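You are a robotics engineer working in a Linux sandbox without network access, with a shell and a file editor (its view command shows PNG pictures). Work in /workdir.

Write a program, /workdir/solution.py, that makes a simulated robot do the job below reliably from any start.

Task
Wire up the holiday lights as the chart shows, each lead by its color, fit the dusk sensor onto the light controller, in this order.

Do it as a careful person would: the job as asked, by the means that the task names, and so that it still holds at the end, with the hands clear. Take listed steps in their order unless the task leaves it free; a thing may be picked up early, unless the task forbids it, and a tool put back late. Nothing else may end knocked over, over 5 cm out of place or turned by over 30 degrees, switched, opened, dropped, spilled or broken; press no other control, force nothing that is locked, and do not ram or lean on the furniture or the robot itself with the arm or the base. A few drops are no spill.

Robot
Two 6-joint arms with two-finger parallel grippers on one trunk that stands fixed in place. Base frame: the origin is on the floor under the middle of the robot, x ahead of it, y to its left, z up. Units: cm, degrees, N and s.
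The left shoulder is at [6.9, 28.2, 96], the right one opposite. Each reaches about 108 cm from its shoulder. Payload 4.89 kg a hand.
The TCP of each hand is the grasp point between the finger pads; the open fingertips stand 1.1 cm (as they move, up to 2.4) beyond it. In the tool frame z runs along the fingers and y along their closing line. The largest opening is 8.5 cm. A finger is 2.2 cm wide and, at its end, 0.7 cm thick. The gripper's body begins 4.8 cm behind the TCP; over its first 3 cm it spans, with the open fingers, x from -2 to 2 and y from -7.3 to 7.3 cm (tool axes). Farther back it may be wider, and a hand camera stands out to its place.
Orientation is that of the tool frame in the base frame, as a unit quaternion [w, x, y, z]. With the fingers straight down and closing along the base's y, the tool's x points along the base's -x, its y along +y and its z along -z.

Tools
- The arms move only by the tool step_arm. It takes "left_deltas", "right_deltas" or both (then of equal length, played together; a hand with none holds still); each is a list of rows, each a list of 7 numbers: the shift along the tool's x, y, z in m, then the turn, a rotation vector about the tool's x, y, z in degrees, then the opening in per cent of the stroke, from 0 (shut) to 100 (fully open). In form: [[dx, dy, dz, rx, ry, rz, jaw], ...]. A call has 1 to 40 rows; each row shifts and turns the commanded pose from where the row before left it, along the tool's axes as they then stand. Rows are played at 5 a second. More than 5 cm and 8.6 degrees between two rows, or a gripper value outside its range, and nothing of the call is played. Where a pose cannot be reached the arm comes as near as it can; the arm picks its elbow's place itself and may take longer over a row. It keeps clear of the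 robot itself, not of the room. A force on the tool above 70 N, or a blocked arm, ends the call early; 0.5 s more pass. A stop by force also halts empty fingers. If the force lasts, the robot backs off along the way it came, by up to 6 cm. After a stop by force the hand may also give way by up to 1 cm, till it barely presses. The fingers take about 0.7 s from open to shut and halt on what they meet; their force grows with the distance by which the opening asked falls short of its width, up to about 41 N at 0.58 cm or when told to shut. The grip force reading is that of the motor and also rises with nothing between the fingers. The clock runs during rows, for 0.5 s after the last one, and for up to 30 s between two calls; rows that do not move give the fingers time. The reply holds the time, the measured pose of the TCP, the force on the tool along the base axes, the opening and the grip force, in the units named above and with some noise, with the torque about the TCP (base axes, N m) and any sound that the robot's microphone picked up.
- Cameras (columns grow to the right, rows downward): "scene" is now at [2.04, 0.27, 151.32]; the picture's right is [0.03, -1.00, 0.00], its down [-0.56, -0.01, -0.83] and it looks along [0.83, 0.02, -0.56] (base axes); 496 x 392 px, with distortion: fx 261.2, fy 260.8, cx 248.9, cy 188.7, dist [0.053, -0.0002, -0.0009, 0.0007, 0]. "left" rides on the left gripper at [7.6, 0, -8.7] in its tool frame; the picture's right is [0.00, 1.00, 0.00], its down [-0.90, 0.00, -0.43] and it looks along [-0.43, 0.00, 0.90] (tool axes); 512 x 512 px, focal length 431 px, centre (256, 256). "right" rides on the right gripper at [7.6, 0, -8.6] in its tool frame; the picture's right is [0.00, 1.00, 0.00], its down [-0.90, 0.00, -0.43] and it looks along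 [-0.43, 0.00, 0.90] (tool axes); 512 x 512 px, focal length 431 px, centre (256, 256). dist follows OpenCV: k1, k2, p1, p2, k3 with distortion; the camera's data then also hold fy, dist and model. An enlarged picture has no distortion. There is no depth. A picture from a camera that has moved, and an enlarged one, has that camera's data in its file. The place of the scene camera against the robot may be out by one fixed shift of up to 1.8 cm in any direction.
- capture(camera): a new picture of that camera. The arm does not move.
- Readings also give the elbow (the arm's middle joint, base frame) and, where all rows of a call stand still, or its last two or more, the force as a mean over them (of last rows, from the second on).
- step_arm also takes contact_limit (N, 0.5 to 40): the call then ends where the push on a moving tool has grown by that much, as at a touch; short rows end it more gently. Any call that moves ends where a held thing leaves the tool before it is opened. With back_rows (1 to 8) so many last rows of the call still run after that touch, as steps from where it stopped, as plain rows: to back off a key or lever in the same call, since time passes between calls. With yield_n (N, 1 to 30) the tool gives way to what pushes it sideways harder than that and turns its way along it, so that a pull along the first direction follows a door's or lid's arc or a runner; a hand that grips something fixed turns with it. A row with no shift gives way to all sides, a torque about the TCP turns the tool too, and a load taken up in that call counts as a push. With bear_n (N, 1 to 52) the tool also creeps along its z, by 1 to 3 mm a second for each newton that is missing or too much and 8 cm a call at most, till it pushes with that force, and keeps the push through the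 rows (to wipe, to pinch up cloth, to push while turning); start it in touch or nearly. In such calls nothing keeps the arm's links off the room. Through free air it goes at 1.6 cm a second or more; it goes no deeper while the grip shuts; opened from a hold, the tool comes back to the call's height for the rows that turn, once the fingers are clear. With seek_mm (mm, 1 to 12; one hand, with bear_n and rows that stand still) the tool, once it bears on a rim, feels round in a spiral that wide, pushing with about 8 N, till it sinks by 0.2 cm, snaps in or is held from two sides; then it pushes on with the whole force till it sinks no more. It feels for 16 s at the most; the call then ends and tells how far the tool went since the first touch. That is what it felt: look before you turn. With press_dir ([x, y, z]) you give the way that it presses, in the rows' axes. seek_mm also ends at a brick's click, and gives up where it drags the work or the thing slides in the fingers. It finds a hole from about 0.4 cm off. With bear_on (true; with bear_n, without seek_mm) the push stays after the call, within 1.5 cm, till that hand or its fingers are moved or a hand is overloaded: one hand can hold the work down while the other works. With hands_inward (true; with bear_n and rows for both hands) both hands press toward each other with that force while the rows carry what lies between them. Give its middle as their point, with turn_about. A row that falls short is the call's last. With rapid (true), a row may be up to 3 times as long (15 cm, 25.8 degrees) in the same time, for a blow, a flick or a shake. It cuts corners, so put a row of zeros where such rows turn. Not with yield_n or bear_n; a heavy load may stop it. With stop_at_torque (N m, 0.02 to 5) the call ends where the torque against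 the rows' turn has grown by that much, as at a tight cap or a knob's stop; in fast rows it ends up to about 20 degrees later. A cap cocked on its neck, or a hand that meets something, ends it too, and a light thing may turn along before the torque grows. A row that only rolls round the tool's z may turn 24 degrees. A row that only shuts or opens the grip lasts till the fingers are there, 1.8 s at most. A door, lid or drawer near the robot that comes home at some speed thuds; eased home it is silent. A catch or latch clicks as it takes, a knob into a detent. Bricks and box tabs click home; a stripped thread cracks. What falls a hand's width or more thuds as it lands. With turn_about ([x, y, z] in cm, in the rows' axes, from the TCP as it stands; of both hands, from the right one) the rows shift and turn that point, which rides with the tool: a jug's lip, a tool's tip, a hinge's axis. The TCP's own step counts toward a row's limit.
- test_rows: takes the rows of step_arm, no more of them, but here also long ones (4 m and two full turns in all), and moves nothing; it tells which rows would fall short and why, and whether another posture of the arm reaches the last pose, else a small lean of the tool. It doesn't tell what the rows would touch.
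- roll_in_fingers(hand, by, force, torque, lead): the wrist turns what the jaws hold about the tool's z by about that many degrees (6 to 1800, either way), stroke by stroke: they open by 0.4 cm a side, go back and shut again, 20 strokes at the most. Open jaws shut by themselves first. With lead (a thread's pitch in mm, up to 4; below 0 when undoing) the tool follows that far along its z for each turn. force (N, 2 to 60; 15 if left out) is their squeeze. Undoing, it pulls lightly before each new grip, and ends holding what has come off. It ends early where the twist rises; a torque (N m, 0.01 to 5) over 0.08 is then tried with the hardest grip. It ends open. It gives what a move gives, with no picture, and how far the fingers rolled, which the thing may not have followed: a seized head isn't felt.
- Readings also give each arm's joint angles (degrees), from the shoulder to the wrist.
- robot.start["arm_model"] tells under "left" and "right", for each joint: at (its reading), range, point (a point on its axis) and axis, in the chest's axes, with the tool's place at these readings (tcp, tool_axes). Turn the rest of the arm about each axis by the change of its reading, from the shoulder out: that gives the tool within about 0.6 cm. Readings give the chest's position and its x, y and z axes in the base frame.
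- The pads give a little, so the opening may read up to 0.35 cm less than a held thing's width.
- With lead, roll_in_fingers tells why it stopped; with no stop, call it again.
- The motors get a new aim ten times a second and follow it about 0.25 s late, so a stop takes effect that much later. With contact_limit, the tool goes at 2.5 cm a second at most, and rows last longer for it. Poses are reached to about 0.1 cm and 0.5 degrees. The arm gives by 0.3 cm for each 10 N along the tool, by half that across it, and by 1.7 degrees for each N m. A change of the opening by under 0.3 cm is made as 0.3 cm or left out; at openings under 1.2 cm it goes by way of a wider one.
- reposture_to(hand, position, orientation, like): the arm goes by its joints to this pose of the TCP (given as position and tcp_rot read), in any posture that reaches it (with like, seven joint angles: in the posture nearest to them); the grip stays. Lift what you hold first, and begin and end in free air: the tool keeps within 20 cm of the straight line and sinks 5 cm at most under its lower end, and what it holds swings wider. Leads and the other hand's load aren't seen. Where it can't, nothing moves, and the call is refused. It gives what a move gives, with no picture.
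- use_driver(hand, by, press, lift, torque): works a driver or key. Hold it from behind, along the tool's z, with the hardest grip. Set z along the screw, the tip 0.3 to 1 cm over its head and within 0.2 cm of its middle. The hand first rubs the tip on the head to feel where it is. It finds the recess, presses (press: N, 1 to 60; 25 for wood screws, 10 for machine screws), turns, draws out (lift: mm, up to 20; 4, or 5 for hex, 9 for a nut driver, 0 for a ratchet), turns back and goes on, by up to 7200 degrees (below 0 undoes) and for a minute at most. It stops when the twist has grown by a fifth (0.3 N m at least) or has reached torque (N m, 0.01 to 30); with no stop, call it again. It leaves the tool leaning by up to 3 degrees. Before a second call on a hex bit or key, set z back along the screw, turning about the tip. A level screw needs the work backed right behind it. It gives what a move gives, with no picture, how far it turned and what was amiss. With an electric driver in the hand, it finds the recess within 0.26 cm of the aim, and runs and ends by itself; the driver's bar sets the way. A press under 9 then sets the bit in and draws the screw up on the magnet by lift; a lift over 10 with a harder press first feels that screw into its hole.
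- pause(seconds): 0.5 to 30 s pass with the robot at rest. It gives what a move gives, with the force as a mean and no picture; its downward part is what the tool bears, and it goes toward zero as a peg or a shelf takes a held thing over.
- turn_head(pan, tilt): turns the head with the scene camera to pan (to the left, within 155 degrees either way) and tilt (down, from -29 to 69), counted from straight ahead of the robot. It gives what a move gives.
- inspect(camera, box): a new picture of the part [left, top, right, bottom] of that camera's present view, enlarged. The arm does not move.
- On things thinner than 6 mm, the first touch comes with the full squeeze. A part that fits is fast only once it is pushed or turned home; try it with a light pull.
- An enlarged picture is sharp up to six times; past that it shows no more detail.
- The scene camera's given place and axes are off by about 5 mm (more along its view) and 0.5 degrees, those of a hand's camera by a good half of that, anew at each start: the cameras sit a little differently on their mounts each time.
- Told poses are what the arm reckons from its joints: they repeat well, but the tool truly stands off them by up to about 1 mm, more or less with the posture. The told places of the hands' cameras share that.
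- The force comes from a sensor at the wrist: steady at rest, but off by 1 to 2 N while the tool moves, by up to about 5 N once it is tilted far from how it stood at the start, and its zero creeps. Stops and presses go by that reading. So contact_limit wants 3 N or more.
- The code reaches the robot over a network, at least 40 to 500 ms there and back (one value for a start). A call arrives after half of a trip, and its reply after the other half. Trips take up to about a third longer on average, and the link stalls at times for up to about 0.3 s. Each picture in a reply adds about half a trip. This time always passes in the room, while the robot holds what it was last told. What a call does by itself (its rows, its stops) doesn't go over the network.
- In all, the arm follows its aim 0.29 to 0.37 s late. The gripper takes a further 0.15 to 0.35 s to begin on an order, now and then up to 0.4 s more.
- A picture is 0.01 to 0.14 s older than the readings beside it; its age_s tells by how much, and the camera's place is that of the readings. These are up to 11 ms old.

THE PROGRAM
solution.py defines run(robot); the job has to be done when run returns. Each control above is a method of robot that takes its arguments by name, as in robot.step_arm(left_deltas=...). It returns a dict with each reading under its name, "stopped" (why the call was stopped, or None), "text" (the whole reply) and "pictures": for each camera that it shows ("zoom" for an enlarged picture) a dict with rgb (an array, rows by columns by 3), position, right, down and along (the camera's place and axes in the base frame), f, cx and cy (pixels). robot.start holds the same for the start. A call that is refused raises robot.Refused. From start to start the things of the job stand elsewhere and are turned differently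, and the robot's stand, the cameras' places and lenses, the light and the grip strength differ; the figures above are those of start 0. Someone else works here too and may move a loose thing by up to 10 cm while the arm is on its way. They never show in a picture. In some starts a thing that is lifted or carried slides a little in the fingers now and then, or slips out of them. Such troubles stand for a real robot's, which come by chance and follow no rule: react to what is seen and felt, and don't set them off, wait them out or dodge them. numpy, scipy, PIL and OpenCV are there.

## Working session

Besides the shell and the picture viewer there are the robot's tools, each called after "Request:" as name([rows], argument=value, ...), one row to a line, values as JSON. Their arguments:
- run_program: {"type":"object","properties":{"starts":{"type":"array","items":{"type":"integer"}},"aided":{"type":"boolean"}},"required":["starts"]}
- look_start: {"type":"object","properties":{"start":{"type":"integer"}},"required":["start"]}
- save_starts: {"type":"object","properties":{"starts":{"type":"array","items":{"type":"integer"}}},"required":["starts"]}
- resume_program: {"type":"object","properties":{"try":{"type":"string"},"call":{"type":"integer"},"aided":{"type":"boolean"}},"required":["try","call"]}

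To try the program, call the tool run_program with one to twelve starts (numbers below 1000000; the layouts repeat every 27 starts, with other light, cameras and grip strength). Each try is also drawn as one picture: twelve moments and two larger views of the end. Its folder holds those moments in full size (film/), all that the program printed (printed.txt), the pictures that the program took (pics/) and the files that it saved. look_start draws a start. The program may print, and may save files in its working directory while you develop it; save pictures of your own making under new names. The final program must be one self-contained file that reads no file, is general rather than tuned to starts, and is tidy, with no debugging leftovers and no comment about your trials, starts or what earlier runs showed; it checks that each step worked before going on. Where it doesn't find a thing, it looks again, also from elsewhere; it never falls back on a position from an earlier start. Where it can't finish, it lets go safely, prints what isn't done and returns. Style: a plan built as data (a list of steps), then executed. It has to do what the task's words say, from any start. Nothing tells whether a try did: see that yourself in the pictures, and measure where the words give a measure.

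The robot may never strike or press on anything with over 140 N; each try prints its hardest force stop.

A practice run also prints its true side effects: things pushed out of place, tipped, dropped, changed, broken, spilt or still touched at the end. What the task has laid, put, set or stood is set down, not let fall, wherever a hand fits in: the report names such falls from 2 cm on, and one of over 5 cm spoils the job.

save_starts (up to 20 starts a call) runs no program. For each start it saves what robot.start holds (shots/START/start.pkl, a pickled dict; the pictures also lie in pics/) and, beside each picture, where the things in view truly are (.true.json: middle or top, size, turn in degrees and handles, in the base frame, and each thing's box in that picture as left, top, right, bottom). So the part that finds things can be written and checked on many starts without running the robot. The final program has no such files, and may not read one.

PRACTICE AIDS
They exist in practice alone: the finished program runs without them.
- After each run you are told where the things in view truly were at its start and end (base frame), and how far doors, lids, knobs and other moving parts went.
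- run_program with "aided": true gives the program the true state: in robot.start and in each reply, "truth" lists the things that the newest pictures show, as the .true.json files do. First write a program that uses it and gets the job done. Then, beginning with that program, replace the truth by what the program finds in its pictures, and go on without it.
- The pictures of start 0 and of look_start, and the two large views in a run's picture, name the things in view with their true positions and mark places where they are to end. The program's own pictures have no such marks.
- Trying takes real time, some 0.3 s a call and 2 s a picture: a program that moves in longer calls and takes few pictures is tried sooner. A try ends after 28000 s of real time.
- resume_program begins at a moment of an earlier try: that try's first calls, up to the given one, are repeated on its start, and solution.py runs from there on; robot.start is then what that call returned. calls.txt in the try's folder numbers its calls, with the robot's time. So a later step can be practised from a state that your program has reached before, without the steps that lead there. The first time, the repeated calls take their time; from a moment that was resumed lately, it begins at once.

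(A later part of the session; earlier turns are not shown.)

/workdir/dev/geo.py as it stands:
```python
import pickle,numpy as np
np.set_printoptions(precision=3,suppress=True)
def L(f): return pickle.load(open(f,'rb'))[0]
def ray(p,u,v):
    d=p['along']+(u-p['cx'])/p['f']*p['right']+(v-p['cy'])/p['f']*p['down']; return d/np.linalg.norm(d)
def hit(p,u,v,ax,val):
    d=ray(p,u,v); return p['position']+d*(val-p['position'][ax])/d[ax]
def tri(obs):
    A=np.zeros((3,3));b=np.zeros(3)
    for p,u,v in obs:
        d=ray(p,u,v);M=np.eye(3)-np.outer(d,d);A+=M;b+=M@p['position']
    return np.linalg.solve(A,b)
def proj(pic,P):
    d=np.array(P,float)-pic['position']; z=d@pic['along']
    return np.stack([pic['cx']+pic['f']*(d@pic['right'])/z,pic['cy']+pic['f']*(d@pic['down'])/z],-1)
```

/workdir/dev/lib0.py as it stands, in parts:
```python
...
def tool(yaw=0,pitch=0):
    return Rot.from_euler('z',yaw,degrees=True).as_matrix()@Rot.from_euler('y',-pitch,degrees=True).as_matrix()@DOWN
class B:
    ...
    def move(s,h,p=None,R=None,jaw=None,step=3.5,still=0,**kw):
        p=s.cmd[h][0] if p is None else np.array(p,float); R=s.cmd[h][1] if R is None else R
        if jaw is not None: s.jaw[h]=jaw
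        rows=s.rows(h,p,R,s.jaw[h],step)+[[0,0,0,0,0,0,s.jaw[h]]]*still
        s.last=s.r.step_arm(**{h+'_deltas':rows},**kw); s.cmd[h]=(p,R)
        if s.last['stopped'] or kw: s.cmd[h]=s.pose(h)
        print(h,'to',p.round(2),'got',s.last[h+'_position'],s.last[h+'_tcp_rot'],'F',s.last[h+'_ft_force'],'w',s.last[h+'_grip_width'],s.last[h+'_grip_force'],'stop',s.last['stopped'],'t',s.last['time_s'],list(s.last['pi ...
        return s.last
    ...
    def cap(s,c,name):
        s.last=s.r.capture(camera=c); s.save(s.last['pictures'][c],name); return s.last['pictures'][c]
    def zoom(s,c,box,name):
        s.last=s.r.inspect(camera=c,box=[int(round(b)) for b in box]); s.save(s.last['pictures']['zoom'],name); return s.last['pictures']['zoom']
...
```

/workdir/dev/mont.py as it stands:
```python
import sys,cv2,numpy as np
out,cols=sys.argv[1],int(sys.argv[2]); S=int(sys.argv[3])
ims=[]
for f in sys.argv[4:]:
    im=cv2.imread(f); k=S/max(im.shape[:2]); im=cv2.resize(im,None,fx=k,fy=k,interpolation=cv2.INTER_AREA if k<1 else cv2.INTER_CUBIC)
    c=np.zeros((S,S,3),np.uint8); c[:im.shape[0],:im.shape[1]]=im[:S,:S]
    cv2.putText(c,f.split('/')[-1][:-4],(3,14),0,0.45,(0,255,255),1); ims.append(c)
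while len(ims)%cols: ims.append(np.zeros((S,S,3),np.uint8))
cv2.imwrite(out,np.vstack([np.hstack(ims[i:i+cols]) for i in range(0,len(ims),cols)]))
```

```bash
cd /workdir; cat > dev/e2.py <<'E'
def tr(b):
    for t in b.last.get('truth',{}).get('things',[]) if isinstance(b.last.get('truth'),dict) else b.last.get('truth',[]):
        if 'plug' in t['name']: print('    ',t['name'],t['centre'],t['yaw'],t['tilt'],t['foot_top_z'])
def lookat(b,h,P,dist,yaw,pitch,roll=0):
    R=tool(yaw,pitch)@Rot.from_euler('x',roll,degrees=True).as_matrix()
    cam=np.array(P)-dist*(R@np.array([-0.43,0,0.903]))
    b.move(h,cam-R@np.array([7.6,0,-8.7]),R,still=2)
def run(robot):
    b=B(robot)
    b.move('right',[55,-45,105])
    for i,(d,y,p,r) in enumerate([(28,0,20,0),(22,30,15,0),(22,-30,15,0),(22,0,40,0),(22,0,10,0),(22,0,25,20),(22,0,25,-20)]):
        lookat(b,'left',[88,5,77],d,y,p,r); b.cap('left',f'cal{i}')
    lookat(b,'left',[88,18,77],28,0,20); b.cap('left','cal7')
    lookat(b,'left',[88,30,77],22,0,20); b.cap('left','cal8')
    R=tool(-19,15); ax=np.array([np.cos(np.radians(-19)),np.sin(np.radians(-19)),0])
    g=np.array([79.2,27.4,73.7])-0.3*ax
    tcp=g-R@np.array([0,0,2.1])
    b.move('left',tcp+[0,0,8],R,jaw=45,still=3)
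    b.move('left',tcp+[0,0,1],R,still=1)
    b.move('left',tcp,R,step=0.3,contact_limit=5)
    b.cap('left','g0')
    b.move('left',jaw=0,still=4)
    b.cap('left','g1'); tr(b)
    b.move('left',tcp+[0,0,6],step=1.5)
    b.cap('left','g2'); tr(b)
    b.zoom('left',[176,260,336,420],'g2z')
    b.zoom('scene',[110,170,380,300],'s0'); tr(b)
    b.move('left',[80,15,82],tool(0,15),step=1.5)
    b.zoom('scene',[110,170,380,300],'s1'); tr(b)
    b.move('left',[82,5,79.2],tool(0,15),step=1.5)
    b.zoom('scene',[110,170,380,300],'s2'); tr(b)
    b.zoom('left',[156,260,356,460],'g3z'); tr(b)
    b.move('right',[78,-22,88],tool(70,30))
    b.cap('right','side0'); tr(b)
    b.move('left',[78,5,95],tool(0,15),step=1.5)
    b.move('right',[78,-22,95],tool(70,45))
    b.cap('right','side1'); tr(b)
    b.move('left',[78,5,112],tool(0,15),step=1.5)
    b.move('right',[78,-25,100],tool(70,60))
    b.cap('right','side2'); tr(b)
    b.move('left',[82,5,79.2],tool(0,15),step=1.5)
    b.move('right',[78,-22,88],tool(70,30))
    b.cap('right','side3'); tr(b)
E
cat dev/lib0.py dev/e2.py > solution.py
```

```text
(no output)
```

Request:
run_program(starts=[0], aided=true)

```text
start 0: the program ran to its end; ended at 68 s after 45 calls; force stops 0; side effects: hl white lead b is still touched; picture: runs/005_start0/film.png
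truly, at the start (base frame, cm): red lead middle [67.4, 3.4, 73.3]; red plug middle [76.8, 13.4, 73.7], turned -89.0 degrees; red plug middle [77.0, -6.6, 73.7], turned -89.0 degrees; white lead middle [73.5, 40.0, 73.3]; white plug middle [85.8, 46.3, 73.7], turned -109.0 degrees; white plug middle [79.2, 27.4, 73.7], turned -109.0 degrees; black lead middle [72.3, -26.7, 73.3]; black plug middle [75.7, -13.3, 73.7], turned -61.0 degrees; black plug middle [85.5, -30.8, 73.7], turned -60.0 degrees; light controller middle [93.0, 5.0, 77.2], turned -90.0 degrees; dusk sensor middle [86.8, -42.5, 74.4], turned 66.0 degrees
truly, at the end (base frame, cm): red lead middle [67.3, 3.3, 73.3]; red plug middle [76.9, 13.3, 73.7], turned -87.0 degrees; red plug middle [77.0, -6.6, 73.7], turned -89.0 degrees; white lead middle [68.2, 7.0, 74.3]; white plug middle [72.2, 13.4, 74.3], turned -96.0 degrees; white plug middle [83.0, 5.1, 77.1], turned -90.0 degrees; black lead middle [72.3, -26.7, 73.3]; black plug middle [75.7, -13.3, 73.7], turned -61.0 degrees; black plug middle [85.5, -30.8, 73.7], turned -60.0 degrees; light controller middle [93.0, 5.0, 77.2], turned -90.0 degrees; dusk sensor middle [86.8, -42.5, 74.4], turned 66.0 degrees; wiring chart middle [112.9, 11.0, 86.3], turned -96.0 degrees
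74.4]
     white plug [83.0, 36.4, 73.7] -34.0 90 [73.0, 74.4]
     white plug [83.0, 5.2, 77.0] -90.0 90 [76.3, 77.7]
     black plug [75.7, -13.3, 73.7] -61.0 90 [73.0, 74.4]
     black plug [85.5, -30.8, 73.7] -60.0 90 [73.0, 74.4]
right to [ 78. -22.  88.] got [77.98, -21.93, 87.92] [0.213, -0.554, 0.791, 0.149] F [0.5, -0.6, 0.3] w 8.53 0.1 stop None t 49.5 []
     red plug [76.8, 13.4, 73.7] -89.0 90 [73.0, 74.4]
     red plug [77.0, -6.6, 73.7] -89.0 90 [73.0, 74.4]
     white plug [83.1, 35.8, 73.7] -37.0 90 [73.0, 74.4]
     white plug [83.0, 5.1, 77.0] -90.0 90 [76.3, 77.7]
     black plug [75.7, -13.3, 73.7] -61.0 90 [73.0, 74.4]
     black plug [85.5, -30.8, 73.7] -60.0 90 [73.0, 74.4]
left to [78.  5. 95.] got [77.96, 4.96, 94.84] [0.132, 0.0, 0.991, 0.002] F [0.3, 0.2, -1.0] w 1.4 41.3 stop None t 53.1 []
right to [ 78. -22.  95.] got [77.99, -21.95, 95.07] [0.314, -0.529, 0.758, 0.218] F [0.6, 0.7, 0.1] w 8.53 0.0 stop None t 54.7 []
     red plug [76.8, 13.4, 73.7] -89.0 90 [73.0, 74.4]
     red plug [77.0, -6.6, 73.7] -89.0 90 [73.0, 74.4]
     white plug [79.9, 29.4, 73.7] 61.0 90 [73.0, 74.4]
     white plug [78.9, 5.0, 92.8] -90.0 90 [92.1, 93.5]
     black plug [75.7, -13.3, 73.7] -61.0 90 [73.0, 74.4]
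     black plug [85.5, -30.8, 73.7] -60.0 90 [73.0, 74.4]
left to [ 78.   5. 112.] got [77.94, 4.98, 111.91] [0.132, 0.0, 0.991, 0.002] F [-0.1, -0.1, -1.2] w 1.4 41.4 stop None t 58.3 []
right to [ 78. -25. 100.] got [78.0, -24.97, 100.01] [0.41, -0.494, 0.711, 0.288] F [1.2, 1.1, 0.3] w 8.53 0.0 stop None t 59.9 []
     red plug [76.9, 13.3, 73.7] -86.0 90 [73.0, 74.4]
     red plug [77.0, -6.6, 73.7] -89.0 90 [73.0, 74.4]
     white plug [71.9, 13.2, 75.1] 81.0 32 [72.6, 77.5]
     white plug [78.9, 5.0, 109.8] -90.0 90 [109.1, 110.5]
     black plug [75.7, -13.3, 73.7] -61.0 90 [73.0, 74.4]
     black plug [85.5, -30.8, 73.7] -60.0 90 [73.0, 74.4]
left to [82.   5.  79.2] got [82.05, 4.98, 79.18] [0.132, 0.0, 0.991, 0.002] F [0.4, 0.5, 0.0] w 1.4 40.7 stop None t 65.9 []
right to [ 78. -22.  88.] got [78.05, -21.96, 88.04] [0.212, -0.552, 0.793, 0.149] F [0.5, 0.3, 0.8] w 8.53 0.1 stop None t 67.8 []
     red plug [76.9, 13.3, 73.7] -87.0 90 [73.0, 74.4]
     red plug [77.0, -6.6, 73.7] -89.0 90 [73.0, 74.4]
     white plug [72.2, 13.4, 74.3] -96.0 96 [73.3, 75.3]
     white plug [83.0, 5.1, 77.1] -90.0 90 [76.4, 77.8]
     black plug [75.7, -13.3, 73.7] -61.0 90 [73.0, 74.4]
     black plug [85.5, -30.8, 73.7] -60.0 90 [73.0, 74.4]
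```

```bash
cd /workdir/runs/005_start0; grep -v "black\|red" printed.txt | sed -n 9,26p; python ../../dev/mont.py ../../pics/a.png 4 480 g0.png g2.png g2z.png g3z.png s0.png s1.png side0.png side1.png side2.png side3.png cal1.png cal3.png
```

```text
left to [78.16 18.   91.07] got [78.17, 18.04, 91.03] [0.174, 0.002, 0.985, -0.001] F [0.4, -0.1, -0.6] w 8.53 0.1 stop None t 25.3 []
left to [82.43 30.   86.86] got [82.43, 30.06, 86.85] [0.173, 0.002, 0.985, -0.001] F [0.5, 0.0, -0.1] w 8.53 0.1 stop None t 27.9 []
left to [78.4  27.67 83.73] got [78.38, 27.74, 83.74] [0.128, 0.164, 0.978, -0.023] F [0.9, 0.2, -0.1] w 3.83 0.0 stop None t 30.4 []
left to [78.4  27.67 76.73] got [78.38, 27.71, 76.73] [0.128, 0.164, 0.978, -0.023] F [0.3, 0.5, 0.1] w 3.83 0.2 stop None t 31.9 []
left to [78.4  27.67 75.73] got [78.39, 27.72, 75.8] [0.128, 0.164, 0.978, -0.023] F [0.6, -0.2, 0.0] w 3.83 0.0 stop None t 33.6 []
left to [78.39 27.72 75.8 ] got [78.38, 27.73, 75.81] [0.128, 0.164, 0.978, -0.023] F [0.4, -0.2, 0.2] w 1.4 40.6 stop None t 36.5 []
     white plug [85.8, 46.3, 73.7] -109.0 90 [73.0, 74.4]
     white plug [79.2, 27.5, 73.7] -109.0 90 [73.0, 74.4]
left to [78.4  27.67 81.73] got [78.42, 27.73, 81.64] [0.128, 0.164, 0.978, -0.023] F [0.0, -0.1, -0.5] w 1.4 40.7 stop None t 38.6 []
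     white plug [85.8, 46.3, 73.7] -109.0 90 [73.0, 74.4]
     white plug [79.3, 27.5, 79.6] -109.0 90 [78.9, 80.3]
     white plug [85.8, 46.3, 73.7] -109.0 90 [73.0, 74.4]
     white plug [79.3, 27.5, 79.6] -109.0 90 [78.9, 80.3]
left to [80. 15. 82.] got [80.01, 14.98, 81.93] [0.131, 0.0, 0.991, 0.003] F [0.8, 1.2, -0.4] w 1.4 40.7 stop None t 42.5 []
     white plug [85.0, 43.7, 73.7] -48.0 90 [73.0, 74.4]
     white plug [80.9, 15.1, 79.8] -90.0 90 [79.1, 80.5]
left to [82.   5.  79.2] got [82.03, 5.02, 79.14] [0.132, 0.0, 0.991, 0.002] F [0.2, 0.2, -0.3] w 1.4 40.8 stop None t 45.4 []
     white plug [83.2, 37.1, 73.7] -30.0 90 [73.0, 74.4]
```

View /workdir/pics/a.png

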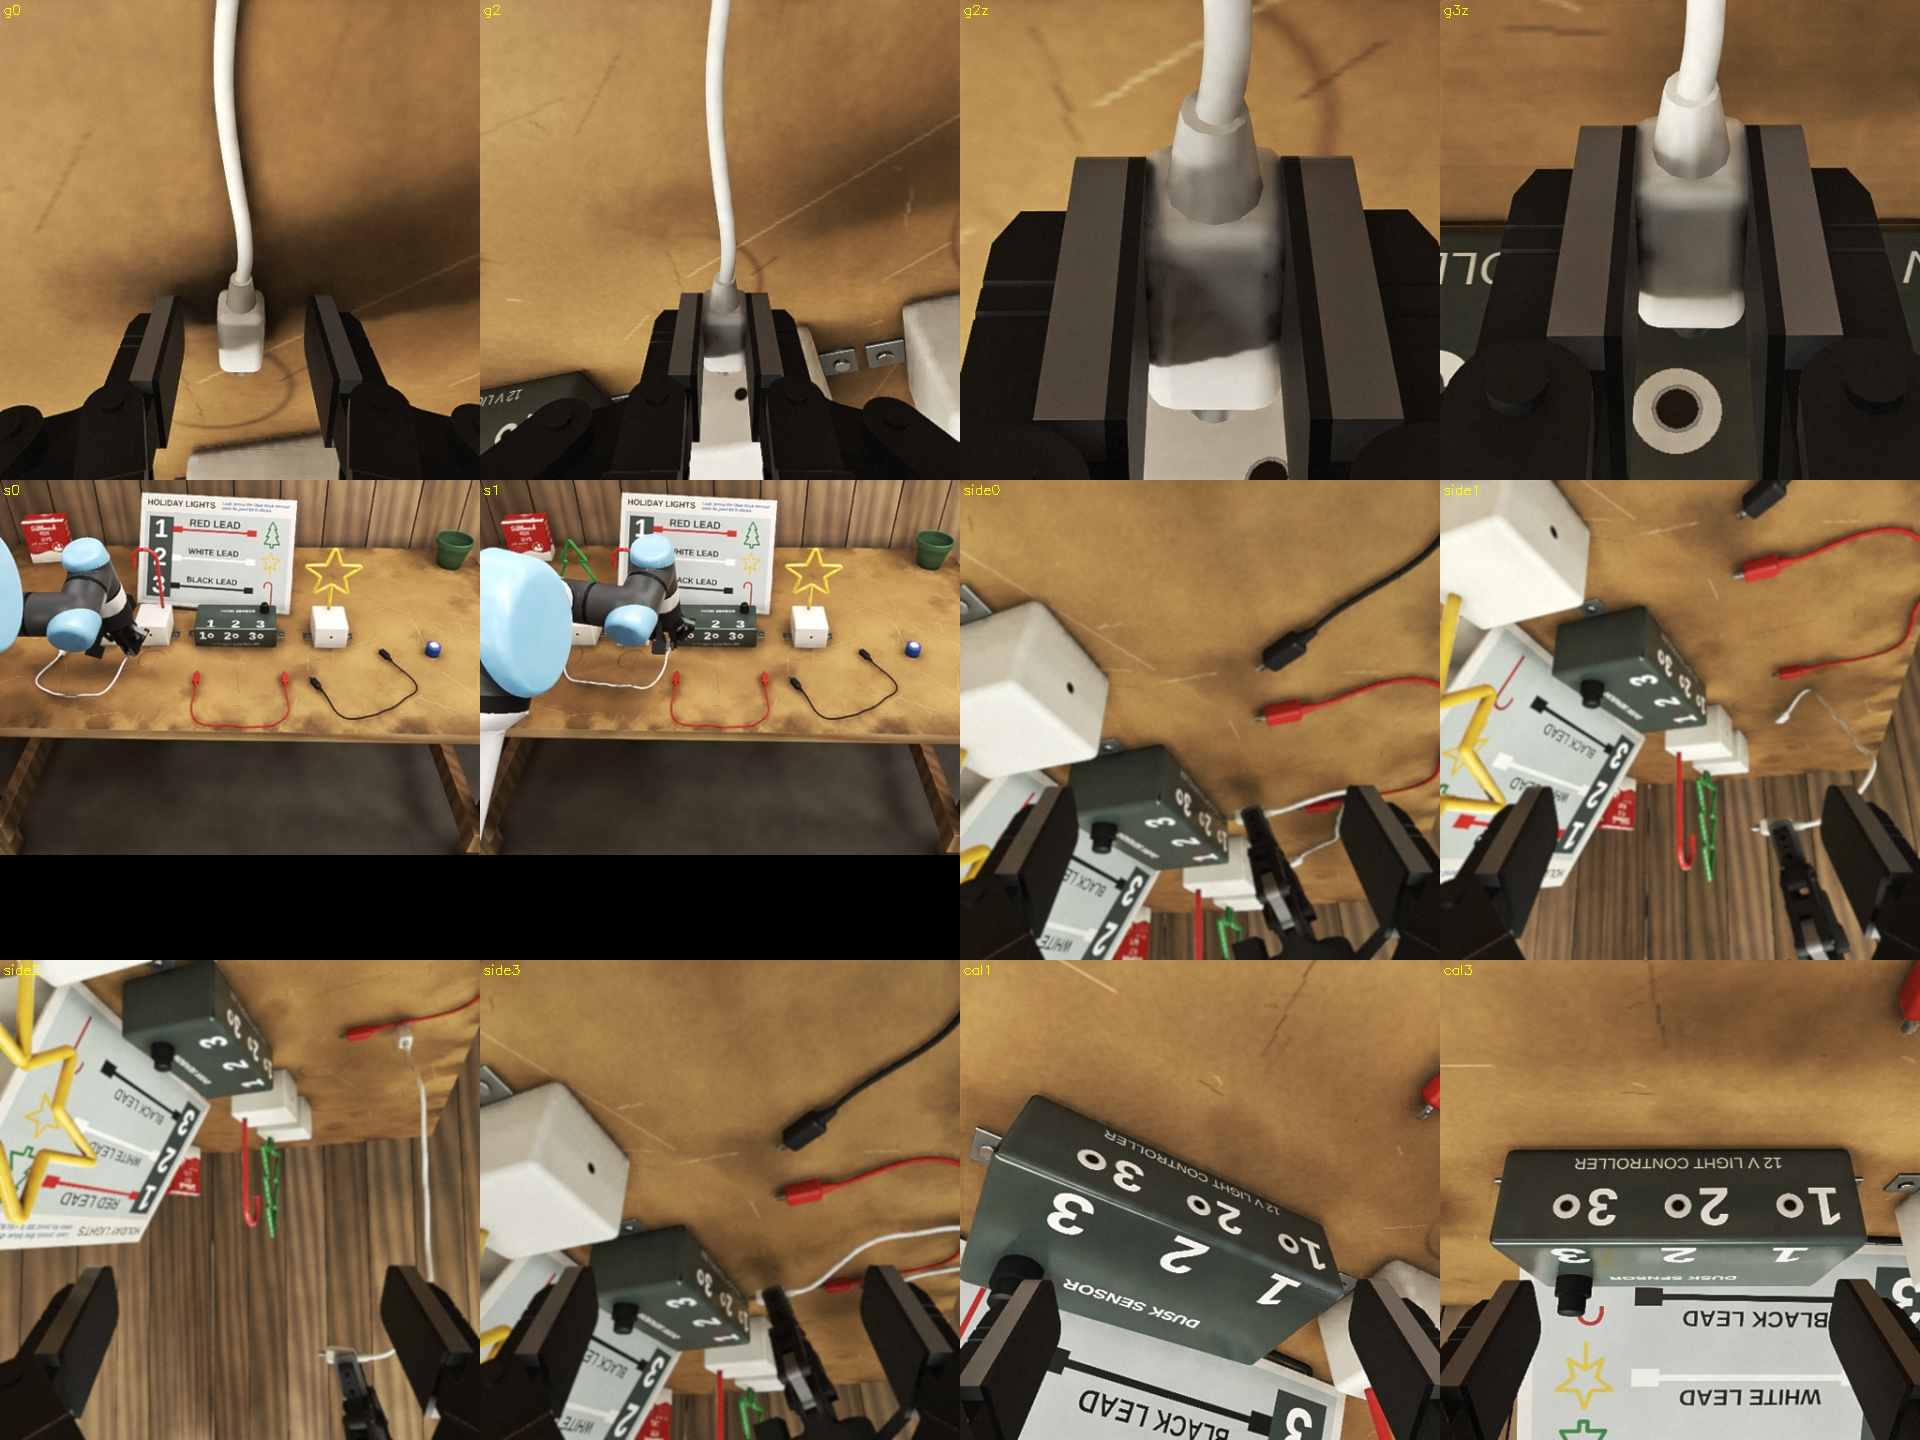

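```bash
cd /workdir; cat > /tmp/ba.py <<'E'
import sys; sys.path.insert(0,'/workdir/dev')
from geo import *
import cv2
from scipy.optimize import least_squares
from scipy.spatial.transform import Rotation as Rot
D='/workdir/runs/005_start0/'
def holes(pic):
    g=cv2.GaussianBlur(pic['rgb'].astype(np.float32).mean(2),(0,0),0.7)
    cl=cv2.morphologyEx(g,cv2.MORPH_CLOSE,cv2.getStructuringElement(cv2.MORPH_ELLIPSE,(21,21)))
    n,lab,st,ce=cv2.connectedComponentsWithStats(((g<0.55*cl)&(cl>90)).astype(np.uint8))
    return [(ce[i],st[i]) for i in range(1,n) if 15<st[i,4]<300 and st[i,4]>0.55*st[i,2]*st[i,3]]
P0=np.array([[88,11,77],[88,5,77],[88,-1,77],[88.6,25.5,77],[88.6,38.7,77]])
obs=[];pics=[]
for i in range(9):
    p=L(D+f'cal{i}.pkl');pics.append(p);hs=holes(p)
    for j,P in enumerate(P0):
        uv=proj(p,P); c,s=min(hs,key=lambda h:np.linalg.norm(h[0]-uv))
        if np.linalg.norm(c-uv)<14: obs.append((i,j,c)); print(i,j,c,s[2:])
def fix(p,x):
    A=np.c_[p['right'],p['down'],p['along']]; B=A@Rot.from_rotvec(x[3:6]).as_matrix()
    return dict(p,position=p['position']+A@x[:3],right=B[:,0],down=B[:,1],along=B[:,2],f=p['f']*(1+x[6]))
for wf in (1e4,1):
    def res(x): return np.r_[np.concatenate([proj(fix(pics[i],x),x[7+3*j:10+3*j])-c for i,j,c in obs]),x[6]*wf]
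    r=least_squares(res,np.r_[np.zeros(7),P0.ravel()])
    print(r.x[:3],np.degrees(r.x[3:6]),r.x[6],'\n',r.x[7:].reshape(-1,3),r.fun.std())
    print(np.sqrt(np.diag(np.linalg.inv(r.jac.T@r.jac)))[:10]*r.fun.std())
print(r.fun[:-1].reshape(-1,2).T)
E
python /tmp/ba.py
```

```text
0 0 [348.817 262.1  ] [11  7 60]
0 1 [255.233 261.867] [11  7 60]
0 2 [161.717 261.583] [10  8 60]
1 0 [350.365 301.492] [10 10 63]
1 1 [254.815 260.778] [12 10 81]
1 2 [140.558 211.779] [ 14  10 104]
2 0 [368.876 214.276] [ 15  10 105]
2 1 [255.684 263.278] [12 10 79]
2 2 [161.182 304.109] [ 9  9 55]
3 0 [372.976 261.087] [ 13  13 127]
3 1 [253.702 261.489] [ 14  12 131]
3 2 [134.286 261.841] [ 14  12 126]
4 0 [372.714 263.405] [14  8 84]
4 1 [253.5   263.585] [14  8 82]
4 2 [134.588 263.775] [14  8 80]
5 0 [377.907 281.371] [ 15  12 140]
5 1 [255.272 262.311] [ 13  10 103]
5 2 [152.338 246.188] [12  9 80]
6 0 [358.952 246.747] [13  9 83]
6 1 [255.019 263.458] [ 13  10 107]
6 2 [131.768 283.486] [ 16  12 142]
7 0 [147.559 261.949] [10  7 59]
7 1 [ 54.527 262.055] [10  7 55]
7 3 [373.762 261.159] [11  7 63]
8 3 [166.223 262.835] [ 14  10 103]
8 4 [425.102 262.194] [ 15  10 108]
[-0.207 -0.211  0.41 ] [0.192 0.101 0.085] -7.42736635143405e-08 
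 [[ 87.974  10.881  76.923]
 [ 87.981   4.863  76.911]
 [ 87.982  -1.157  76.902]
 [ 87.926  25.39   76.978]
 [-68.275 -45.957 227.402]] 0.2014972505748908
[0.028 0.024 0.031 0.001 0.001 0.001 0.    0.012 0.013 0.015]
[-0.213 -0.21   0.516] [0.196 0.116 0.085] -0.0044065008171976314 
 [[   87.97     10.878    76.926]
 [   87.979     4.863    76.912]
 [   87.979    -1.153    76.904]
 [   87.92     25.394    76.984]
 [ 2990.751  1613.698 -2718.097]] 0.19995337569483435
[0.028 0.023 0.12  0.001 0.001 0.001 0.005 0.012 0.013 0.015]
[[ 0.031  0.065  0.107 -0.185 -0.117 -0.062 -0.047 -0.122 -0.196  0.006
  -0.119  0.01   0.044  0.009 -0.319  0.038  0.294  0.256 -0.031  0.139
   0.207  0.104 -0.094  0.    -0.     0.   ]
 [-0.043 -0.065 -0.06  -0.288 -0.321 -0.134  0.103  0.175  0.256  0.269
   0.079 -0.015 -0.061  0.088  0.161  0.445  0.365  0.378 -0.535 -0.425
  -0.489 -0.033  0.136  0.056 -0.044 -0.   ]]
```

```bash
cd /workdir; cat > dev/lib1.py <<'E'
def things(b):
    t=b.last.get('truth',[]); return t.get('things',[]) if isinstance(t,dict) else t
def tr(b):
    for t in things(b):
        if 'plug' in t['name']: print('    ',t['name'],t['centre'],t['yaw'],t['tilt'])
def over(b,h,x,y,name,z=100):
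    b.move(h,[x-6,y,z],tool(0,0),still=1); b.cap(h,name); tr(b)
def near(b,name,p):
    return min([t for t in things(b) if t['name']==name],key=lambda t:np.linalg.norm(np.array(t['centre'][:2])-p))
def gpose(c,hd,pitch=15):
    R=tool(hd,pitch); ax=np.array([np.cos(np.radians(hd)),np.sin(np.radians(hd)),0])
    return np.array(c)-0.3*ax-R@np.array([0,0,2.0]),R
def grab(b,h,c,hd):
    tcp,R=gpose(c,hd)
    b.move(h,tcp+[0,0,9],R,jaw=42,still=3)
    b.move(h,tcp+[0,0,1],R,still=1)
    b.move(h,tcp,R,step=0.3,contact_limit=5)
    b.move(h,jaw=0,still=4)
    b.move(h,tcp+[0,0,5],step=1.5)
def put(b,h,c,hd):
    tcp,R=gpose(c,hd)
    b.move(h,tcp+[0,0,5],R,step=1.5,still=2)
    b.move(h,tcp+[0,0,0.15],R,step=1.0,still=1)
    b.move(h,jaw=42,still=4)
    b.move(h,tcp+[0,0,9],R)
def extra(b):
    print('      |',' | '.join(l for l in b.last['text'].split('\n') if not l.startswith(('time_s','left_p','left_t','left_f','left_g','left_j','left_e','right_','chest','head','left joints'))))
E
cat > dev/e3.py <<'E'
def run(robot):
    b=B(robot); h='left'
    b.move('right',[55,-45,105])
    grab(b,h,[79.2,27.4,73.7],-19)
    tcp,R=gpose([88-2.4,4.86+0.15,76.92],0)
    b.move(h,tcp-[2,0,-1],R,step=1.5,still=2)
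    b.move(h,tcp-[.4,0,0],R,step=1,still=3); b.zoom(h,[176,280,336,440],'i0'); tr(b)
    for d in (0,.2,.4,.6,.8,1.0,1.2,1.4):
        b.move(h,tcp+[d,0,0],still=3); extra(b)
        if abs(b.last['left_ft_force'][0])>25: break
    b.zoom(h,[176,280,336,440],'i1'); tr(b)
    for d in (1.0,.8,.6,.4,.2,-.4):
        if tcp[0]+d<b.cmd[h][0][0]: b.move(h,tcp+[d,0,0],still=3); extra(b)
    b.move(h,tcp+[-.3,-0.15,0.25],still=3)
    b.move(h,still=2,bear_n=30,seek_mm=5,press_dir=[float(x) for x in R.T@[1,0,0]]); extra(b); print([k for k in b.last])
    b.zoom(h,[176,280,336,440],'i2'); tr(b)
    b.move(h,jaw=42,still=4)
    b.move(h,b.cmd[h][0]+[-2,0,9])
    over(b,h,75,22,'o1')
    t=near(b,'white plug',[80,36]); grab(b,h,t['centre'],t['yaw']+90)
    b.move(h,[76,25,86],tool(0,15),step=2)
    b.move(h,[74,-8,86],tool(0,15),step=2)
    put(b,h,[76,-18,73.7],0)
    over(b,h,75,-3,'o2')
    t=near(b,'red plug',[77,13]); grab(b,h,t['centre'],t['yaw']+90)
    b.move(h,[78,58,79],tool(30,15),step=1.5)
    b.zoom('scene',[150,190,350,290],'s1'); tr(b)
    b.move(h,[84,38.7,79],tool(0,15),step=1.5)
    b.zoom('scene',[150,190,350,290],'s2'); tr(b)
E
cat dev/lib0.py dev/lib1.py dev/e3.py > solution.py
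```

```text
(no output)
```

Request:
run_program(starts=[0], aided=true)

```text
start 0: the program ran to its end; ended at 110 s after 53 calls; force stops 0; side effects: hl red lead a is still touched; picture: runs/006_start0/film.png
truly, at the start (base frame, cm): red lead middle [67.4, 3.4, 73.3]; red plug middle [76.8, 13.4, 73.7], turned -89.0 degrees; red plug middle [77.0, -6.6, 73.7], turned -89.0 degrees; white lead middle [73.5, 40.0, 73.3]; white plug middle [85.8, 46.3, 73.7], turned -109.0 degrees; white plug middle [79.2, 27.4, 73.7], turned -109.0 degrees; black lead middle [72.3, -26.7, 73.3]; black plug middle [75.7, -13.3, 73.7], turned -61.0 degrees; black plug middle [85.5, -30.8, 73.7], turned -60.0 degrees; light controller middle [93.0, 5.0, 77.2], turned -90.0 degrees; dusk sensor middle [86.8, -42.5, 74.4], turned 66.0 degrees
truly, at the end (base frame, cm): red lead middle [70.3, 33.2, 74.1]; red plug middle [84.6, 38.7, 76.9], turned -90.0 degrees; red plug middle [74.3, 21.9, 73.7], turned -109.0 degrees; white lead middle [72.2, -3.9, 74.2]; white plug middle [75.0, -16.0, 74.0], turned 70.0 degrees; white plug middle [86.5, 5.0, 76.8], turned -90.0 degrees; black lead middle [72.3, -26.7, 73.3]; black plug middle [75.7, -13.2, 73.7], turned -62.0 degrees; black plug middle [85.5, -30.8, 73.7], turned -60.0 degrees; light controller middle [93.0, 5.0, 77.2], turned -90.0 degrees; wiring chart middle [112.9, 11.0, 86.3], turned -96.0 degrees; dusk sensor middle [86.8, -42.5, 74.4], turned 66.0 degrees
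e t 72.1 []
left to [74. -8. 86.] got [73.96, -7.9, 85.94] [0.133, 0.0, 0.991, 0.0] F [0.4, 0.7, -0.7] w 1.4 41.2 stop None t 76.4 []
left to [ 75.18 -18.    80.63] got [75.16, -17.89, 80.55] [0.133, 0.0, 0.991, -0.001] F [0.4, 0.7, -0.7] w 1.4 40.5 stop None t 79.3 []
left to [ 75.18 -18.    75.78] got [75.18, -17.87, 75.76] [0.133, 0.0, 0.991, -0.001] F [0.3, 0.3, 1.0] w 1.4 40.9 stop None t 81.5 []
left to [ 75.18 -18.    75.78] got [75.18, -17.87, 75.76] [0.133, 0.0, 0.991, -0.001] F [0.6, -0.1, 0.3] w 3.56 0.1 stop None t 83.7 []
left to [ 75.18 -18.    84.63] got [75.17, -17.91, 84.53] [0.133, 0.0, 0.991, -0.001] F [0.3, -0.1, -0.5] w 3.56 0.1 stop None t 85.2 []
left to [ 69.  -3. 100.] got [68.98, -2.89, 99.94] [0.001, 0.0, 1.0, -0.002] F [-0.1, -0.1, -0.8] w 3.56 0.0 stop None t 87.8 []
     red plug [76.8, 13.4, 73.7] -90.0 90
     red plug [77.0, -6.6, 73.7] -89.0 90
     white plug [76.2, -17.9, 73.9] 179.0 80
     white plug [86.5, 5.0, 76.8] -90.0 89
     black plug [75.7, -13.3, 73.7] -61.0 90
     black plug [85.5, -30.8, 73.7] -60.0 90
left to [75.98 13.4  84.63] got [76.06, 13.43, 84.56] [0.13, 0.001, 0.991, 0.0] F [0.2, -0.2, -0.2] w 3.56 0.0 stop None t 91.2 []
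left to [75.98 13.4  76.63] got [76.07, 13.5, 76.51] [0.13, 0.001, 0.991, 0.0] F [0.1, -0.2, 0.4] w 3.56 0.0 stop None t 92.8 []
left to [75.98 13.4  75.63] got [76.12, 13.47, 75.58] [0.13, 0.001, 0.991, 0.0] F [0.7, 0.3, 1.1] w 3.56 0.1 stop None t 94.5 []
left to [76.12 13.47 75.58] got [76.09, 13.48, 75.71] [0.13, 0.001, 0.991, 0.001] F [0.2, 0.9, 2.3] w 1.4 40.7 stop None t 97.0 []
left to [75.98 13.4  80.63] got [75.95, 13.38, 80.6] [0.13, 0.001, 0.991, 0.0] F [0.4, 0.2, -1.1] w 1.4 41.4 stop None t 98.8 []
left to [78. 58. 79.] got [77.94, 57.94, 78.92] [0.127, -0.257, 0.957, 0.033] F [0.1, -0.6, -0.1] w 1.4 41.2 stop None t 105.7 []
     red plug [78.5, 58.4, 76.9] -60.0 90
     red plug [74.1, 21.9, 73.7] -164.0 90
     white plug [75.0, -16.0, 74.0] 70.0 90
     white plug [86.5, 5.0, 76.8] -90.0 89
     black plug [75.7, -13.2, 73.7] -62.0 90
     black plug [85.5, -30.8, 73.7] -60.0 90
left to [84.  38.7 79. ] got [83.94, 38.63, 78.89] [0.13, 0.001, 0.992, 0.0] F [0.3, 0.9, -0.3] w 1.4 40.8 stop None t 109.8 []
     red plug [84.6, 38.7, 76.9] -90.0 90
     red plug [74.3, 21.9, 73.7] -109.0 90
     white plug [75.0, -16.0, 74.0] 70.0 90
     white plug [86.5, 5.0, 76.8] -90.0 89
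     black plug [75.7, -13.2, 73.7] -62.0 90
     black plug [85.5, -30.8, 73.7] -60.0 90
```

```bash
cd /workdir/runs/006_start0; grep -v "black\|red plug\|| *$" printed.txt | sed -n 7,42p | sed -E 's/\[0\.1[0-9]*, [^]]*\]//'; python ../../dev/mont.py ../../pics/a.png 4 480 i0.png i1.png i2.png o1.png o2.png s1.png s2.png
```

```text
left to [82.78  5.01 79.85] got [82.77, 5.05, 80.0]  F [-0.1, 0.7, -0.4] w 1.4 40.7 stop None t 16.8 []
left to [84.38  5.01 78.85] got [84.3, 5.12, 78.95]  F [0.1, 0.3, -0.7] w 1.4 40.7 stop None t 18.7 []
     white plug [83.4, 36.0, 73.7] -35.0 90
     white plug [85.2, 5.2, 77.0] -90.0 91
left to [84.78  5.01 78.85] got [84.77, 5.04, 78.91]  F [-1.2, 0.2, -0.7] w 1.4 41.3 stop None t 20.8 []
      | left_mean force: [-0.8, 0.13, -0.66] | left_moment: [-0.07, 0.03, -0.04]
left to [84.98  5.01 78.85] got [84.86, 4.99, 78.87]  F [-4.6, -0.8, -1.3] w 1.4 40.7 stop None t 22.5 []
      | left_mean force: [-4.55, -0.74, -1.06] | left_moment: [-0.02, 0.06, -0.04]
left to [85.18  5.01 78.85] got [84.97, 4.92, 78.85]  F [-6.9, -2.0, -2.8] w 1.4 40.8 stop None t 24.2 []
      | left_mean force: [-7.53, -1.89, -2.7] | left_moment: [-0.11, 0.2, -0.1]
left to [85.38  5.01 78.85] got [85.14, 4.9, 78.82]  F [-6.6, -1.6, -2.5] w 1.4 40.6 stop None t 25.9 []
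      | left_mean force: [-6.52, -1.68, -2.88] | left_moment: [-0.11, 0.2, -0.1]
left to [85.58  5.01 78.85] got [85.24, 4.91, 78.82]  F [-9.0, -2.5, -2.1] w 1.4 41.0 stop None t 27.7 []
      | left_mean force: [-8.82, -2.62, -2.14] | left_moment: [-0.13, 0.17, -0.13]
left to [85.78  5.01 78.85] got [85.46, 4.9, 78.81]  F [-9.2, -1.3, -1.9] w 1.4 40.8 stop None t 29.4 []
      | left_mean force: [-9.23, -1.27, -2.13] | left_moment: [-0.06, 0.13, -0.07]
left to [85.98  5.01 78.85] got [85.64, 4.88, 78.8]  F [-9.0, -2.8, -1.9] w 1.4 41.1 stop None t 31.1 []
      | left_mean force: [-9.01, -2.75, -1.81] | left_moment: [-0.09, 0.17, -0.11] | heard: snap
left to [86.18  5.01 78.85] got [85.68, 4.87, 78.82]  F [-15.2, -1.9, -0.6] w 1.4 40.6 stop None t 32.8 []
      | left_mean force: [-14.88, -1.64, -0.59] | left_moment: [-0.08, 0.17, -0.05]
     white plug [83.4, 35.0, 73.7] -40.0 90
     white plug [86.6, 5.0, 76.8] -90.0 90
left to [85.78  5.01 78.85] got [85.67, 4.87, 78.81]  F [-2.2, -3.7, -3.1] w 1.4 40.4 stop None t 35.0 []
      | left_mean force: [-2.22, -3.66, -2.93] | left_moment: [-0.11, 0.16, -0.09]
left to [85.58  5.01 78.85] got [85.65, 4.88, 78.79]  F [3.7, -4.6, -4.0] w 1.4 41.1 stop None t 36.7 []
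      | left_mean force: [3.73, -4.43, -4.09] | left_moment: [-0.12, 0.04, -0.13]
left to [85.38  5.01 78.85] got [85.59, 4.89, 78.79]  F [9.0, -5.3, -4.7] w 1.4 40.9 stop None t 38.5 []
      | left_mean force: [8.83, -5.41, -4.76] | left_moment: [-0.16, -0.03, -0.2]
left to [85.18  5.01 78.85] got [85.41, 4.91, 78.8]  F [9.5, -4.9, -6.0] w 1.4 40.8 stop None t 40.2 []
      | left_mean force: [9.32, -5.29, -6.07] | left_moment: [-0.23, 0.1, -0.22]
left to [84.98  5.01 78.85] got [85.18, 4.93, 78.81]  F [7.8, -5.2, -6.4] w 1.4 40.9 stop None t 42.0 []
      | left_mean force: [8.14, -5.16, -6.19] | left_moment: [-0.11, 0.14, -0.19]
left to [84.38  5.01 78.85] got [84.35, 5.1, 78.93]  F [0.9, -0.5, -0.6] w 1.4 40.5 stop None t 43.7 []
      | left_mean force: [0.84, -0.43, -0.67] | left_moment: [0.06, 0.11, 0.0] | heard: pop
left to [84.48  4.86 79.1 ] got [84.48, 4.89, 79.2]  F [0.3, 0.0, -0.7] w 1.4 40.4 stop None t 45.4 []
left to [84.48  4.86 79.1 ] got [85.8, 4.88, 79.05] [0.092, 0.001, 0.996, -0.001] F [-5.7, 1.3, 1.7] w 1.4 40.7 stop stopped in row 3 (left hand): it sank and bears again, or is held from two sides; the commanded pose is now the measured one t 51.0 []
```

View /workdir/pics/a.png

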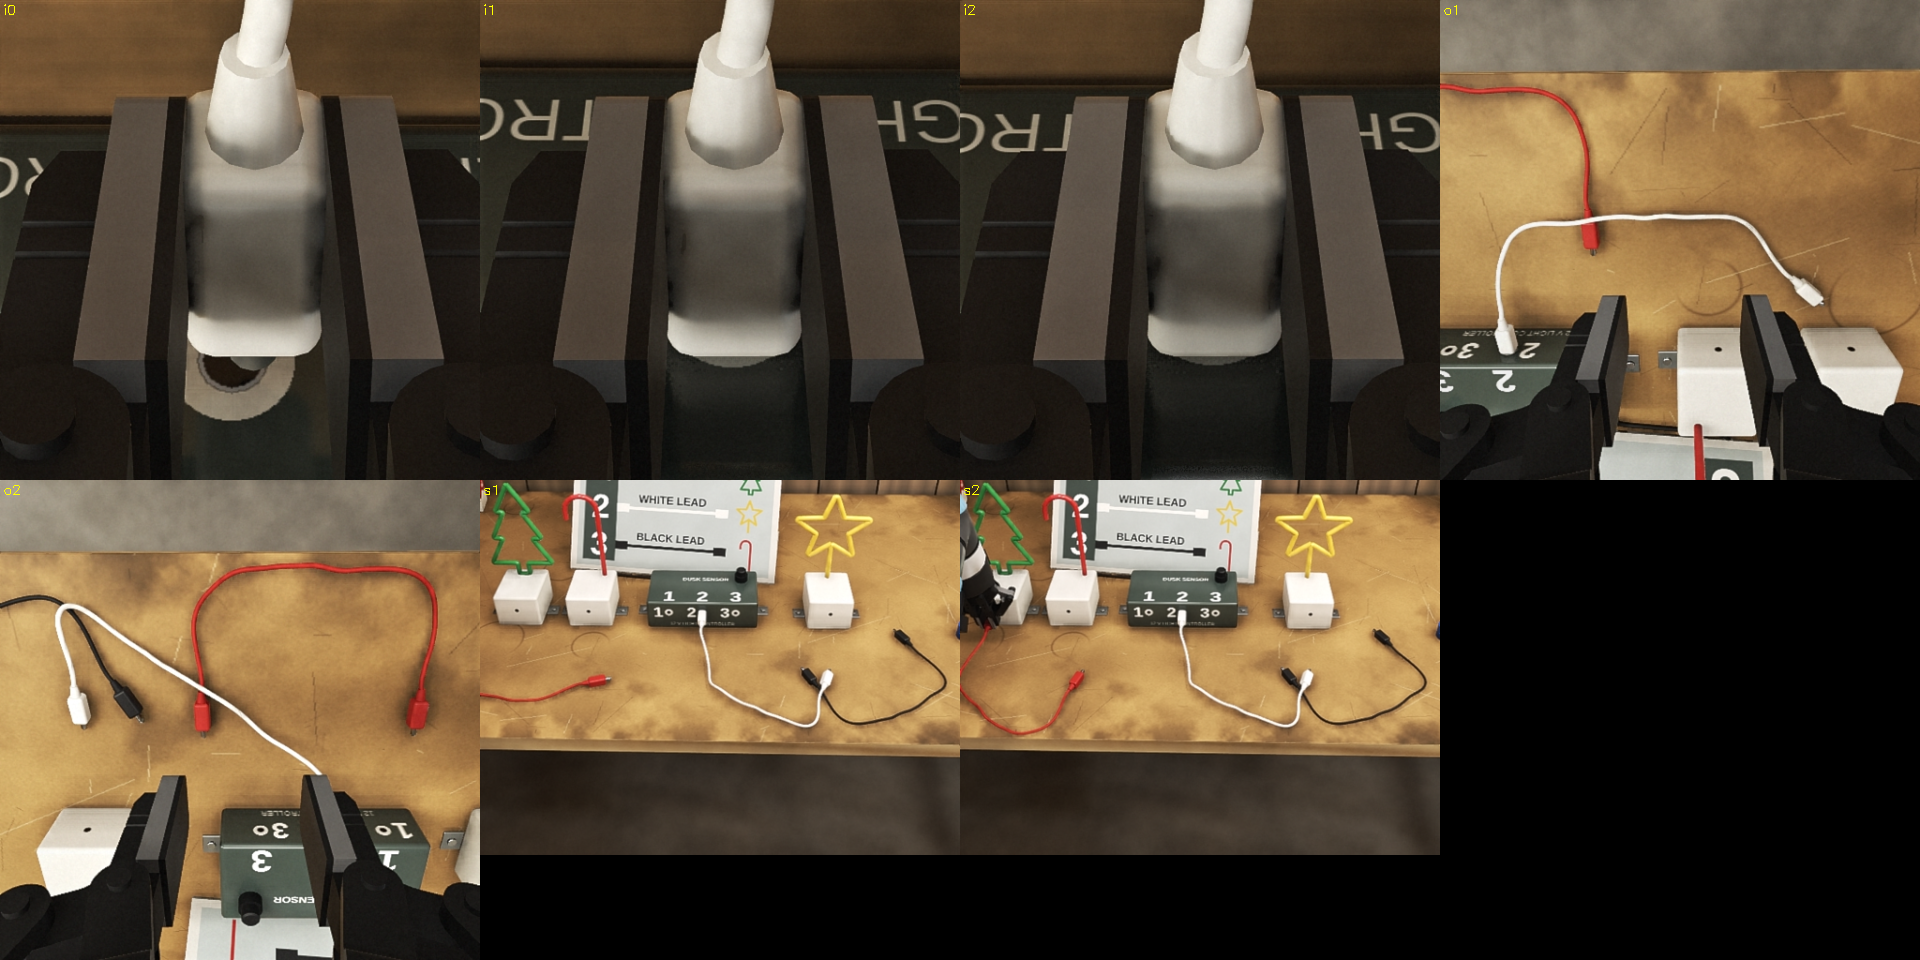

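```bash
cd /workdir; grep -A8 "sank" runs/006_start0/printed.txt | cut -c1-900 | grep -v "black\|red"; python - <<'E'
import pickle,numpy as np,cv2
ims=[]
for s in range(27):
    d=pickle.load(open(f'shots/{s}/start.pkl','rb'))
    im=cv2.resize(d['pictures']['right']['rgb'],(280,280),interpolation=cv2.INTER_AREA)[::-1,::-1].copy()
    cv2.putText(im,str(s),(5,270),0,0.7,(255,255,0),2); ims.append(im)
ims.append(ims[0]*0)
cv2.imwrite('pics/a.png',np.vstack([np.hstack(ims[i:i+7]) for i in range(0,28,7)])[...,::-1])
E
for s in 5 6 11 13 14 15 17 18 19 20 25 26; do echo $s $(cat shots/$s/pics/*.true.json | grep -o '"dusk sensor", "centre": [^]]*'); done
```

```text
['stopped', 'text', 'time_s', 'left_position', 'left_tcp_rot', 'left_ft_force', 'left_mean force', 'left_moment', 'left_grip_width', 'left_grip_force', 'left_joint angles', 'left_elbow', 'right_position', 'right_tcp_rot', 'right_ft_force', 'right_mean force', 'right_moment', 'right_grip_width', 'right_grip_force', 'right_joint angles', 'right_elbow', "left joints allow a turn about the tool's z of", 'the left tool went since the first touch', 'chest position', 'chest axes', 'head pan, tilt', 'heard', 'stopped in row 3 (left hand)', 'truth', 'pictures']
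     white plug [83.4, 34.6, 73.7] -42.0 90
     white plug [86.5, 5.0, 76.9] -90.0 86
left to [85.8   4.88 79.05] got [85.79, 4.88, 79.04] [0.092, 0.001, 0.996, -0.001] F [-0.3, -0.4, -0.3] w 3.56 0.0 stop None t 54.3 []
5
6
11
13
14
15
17
18
19
20
25
26
```

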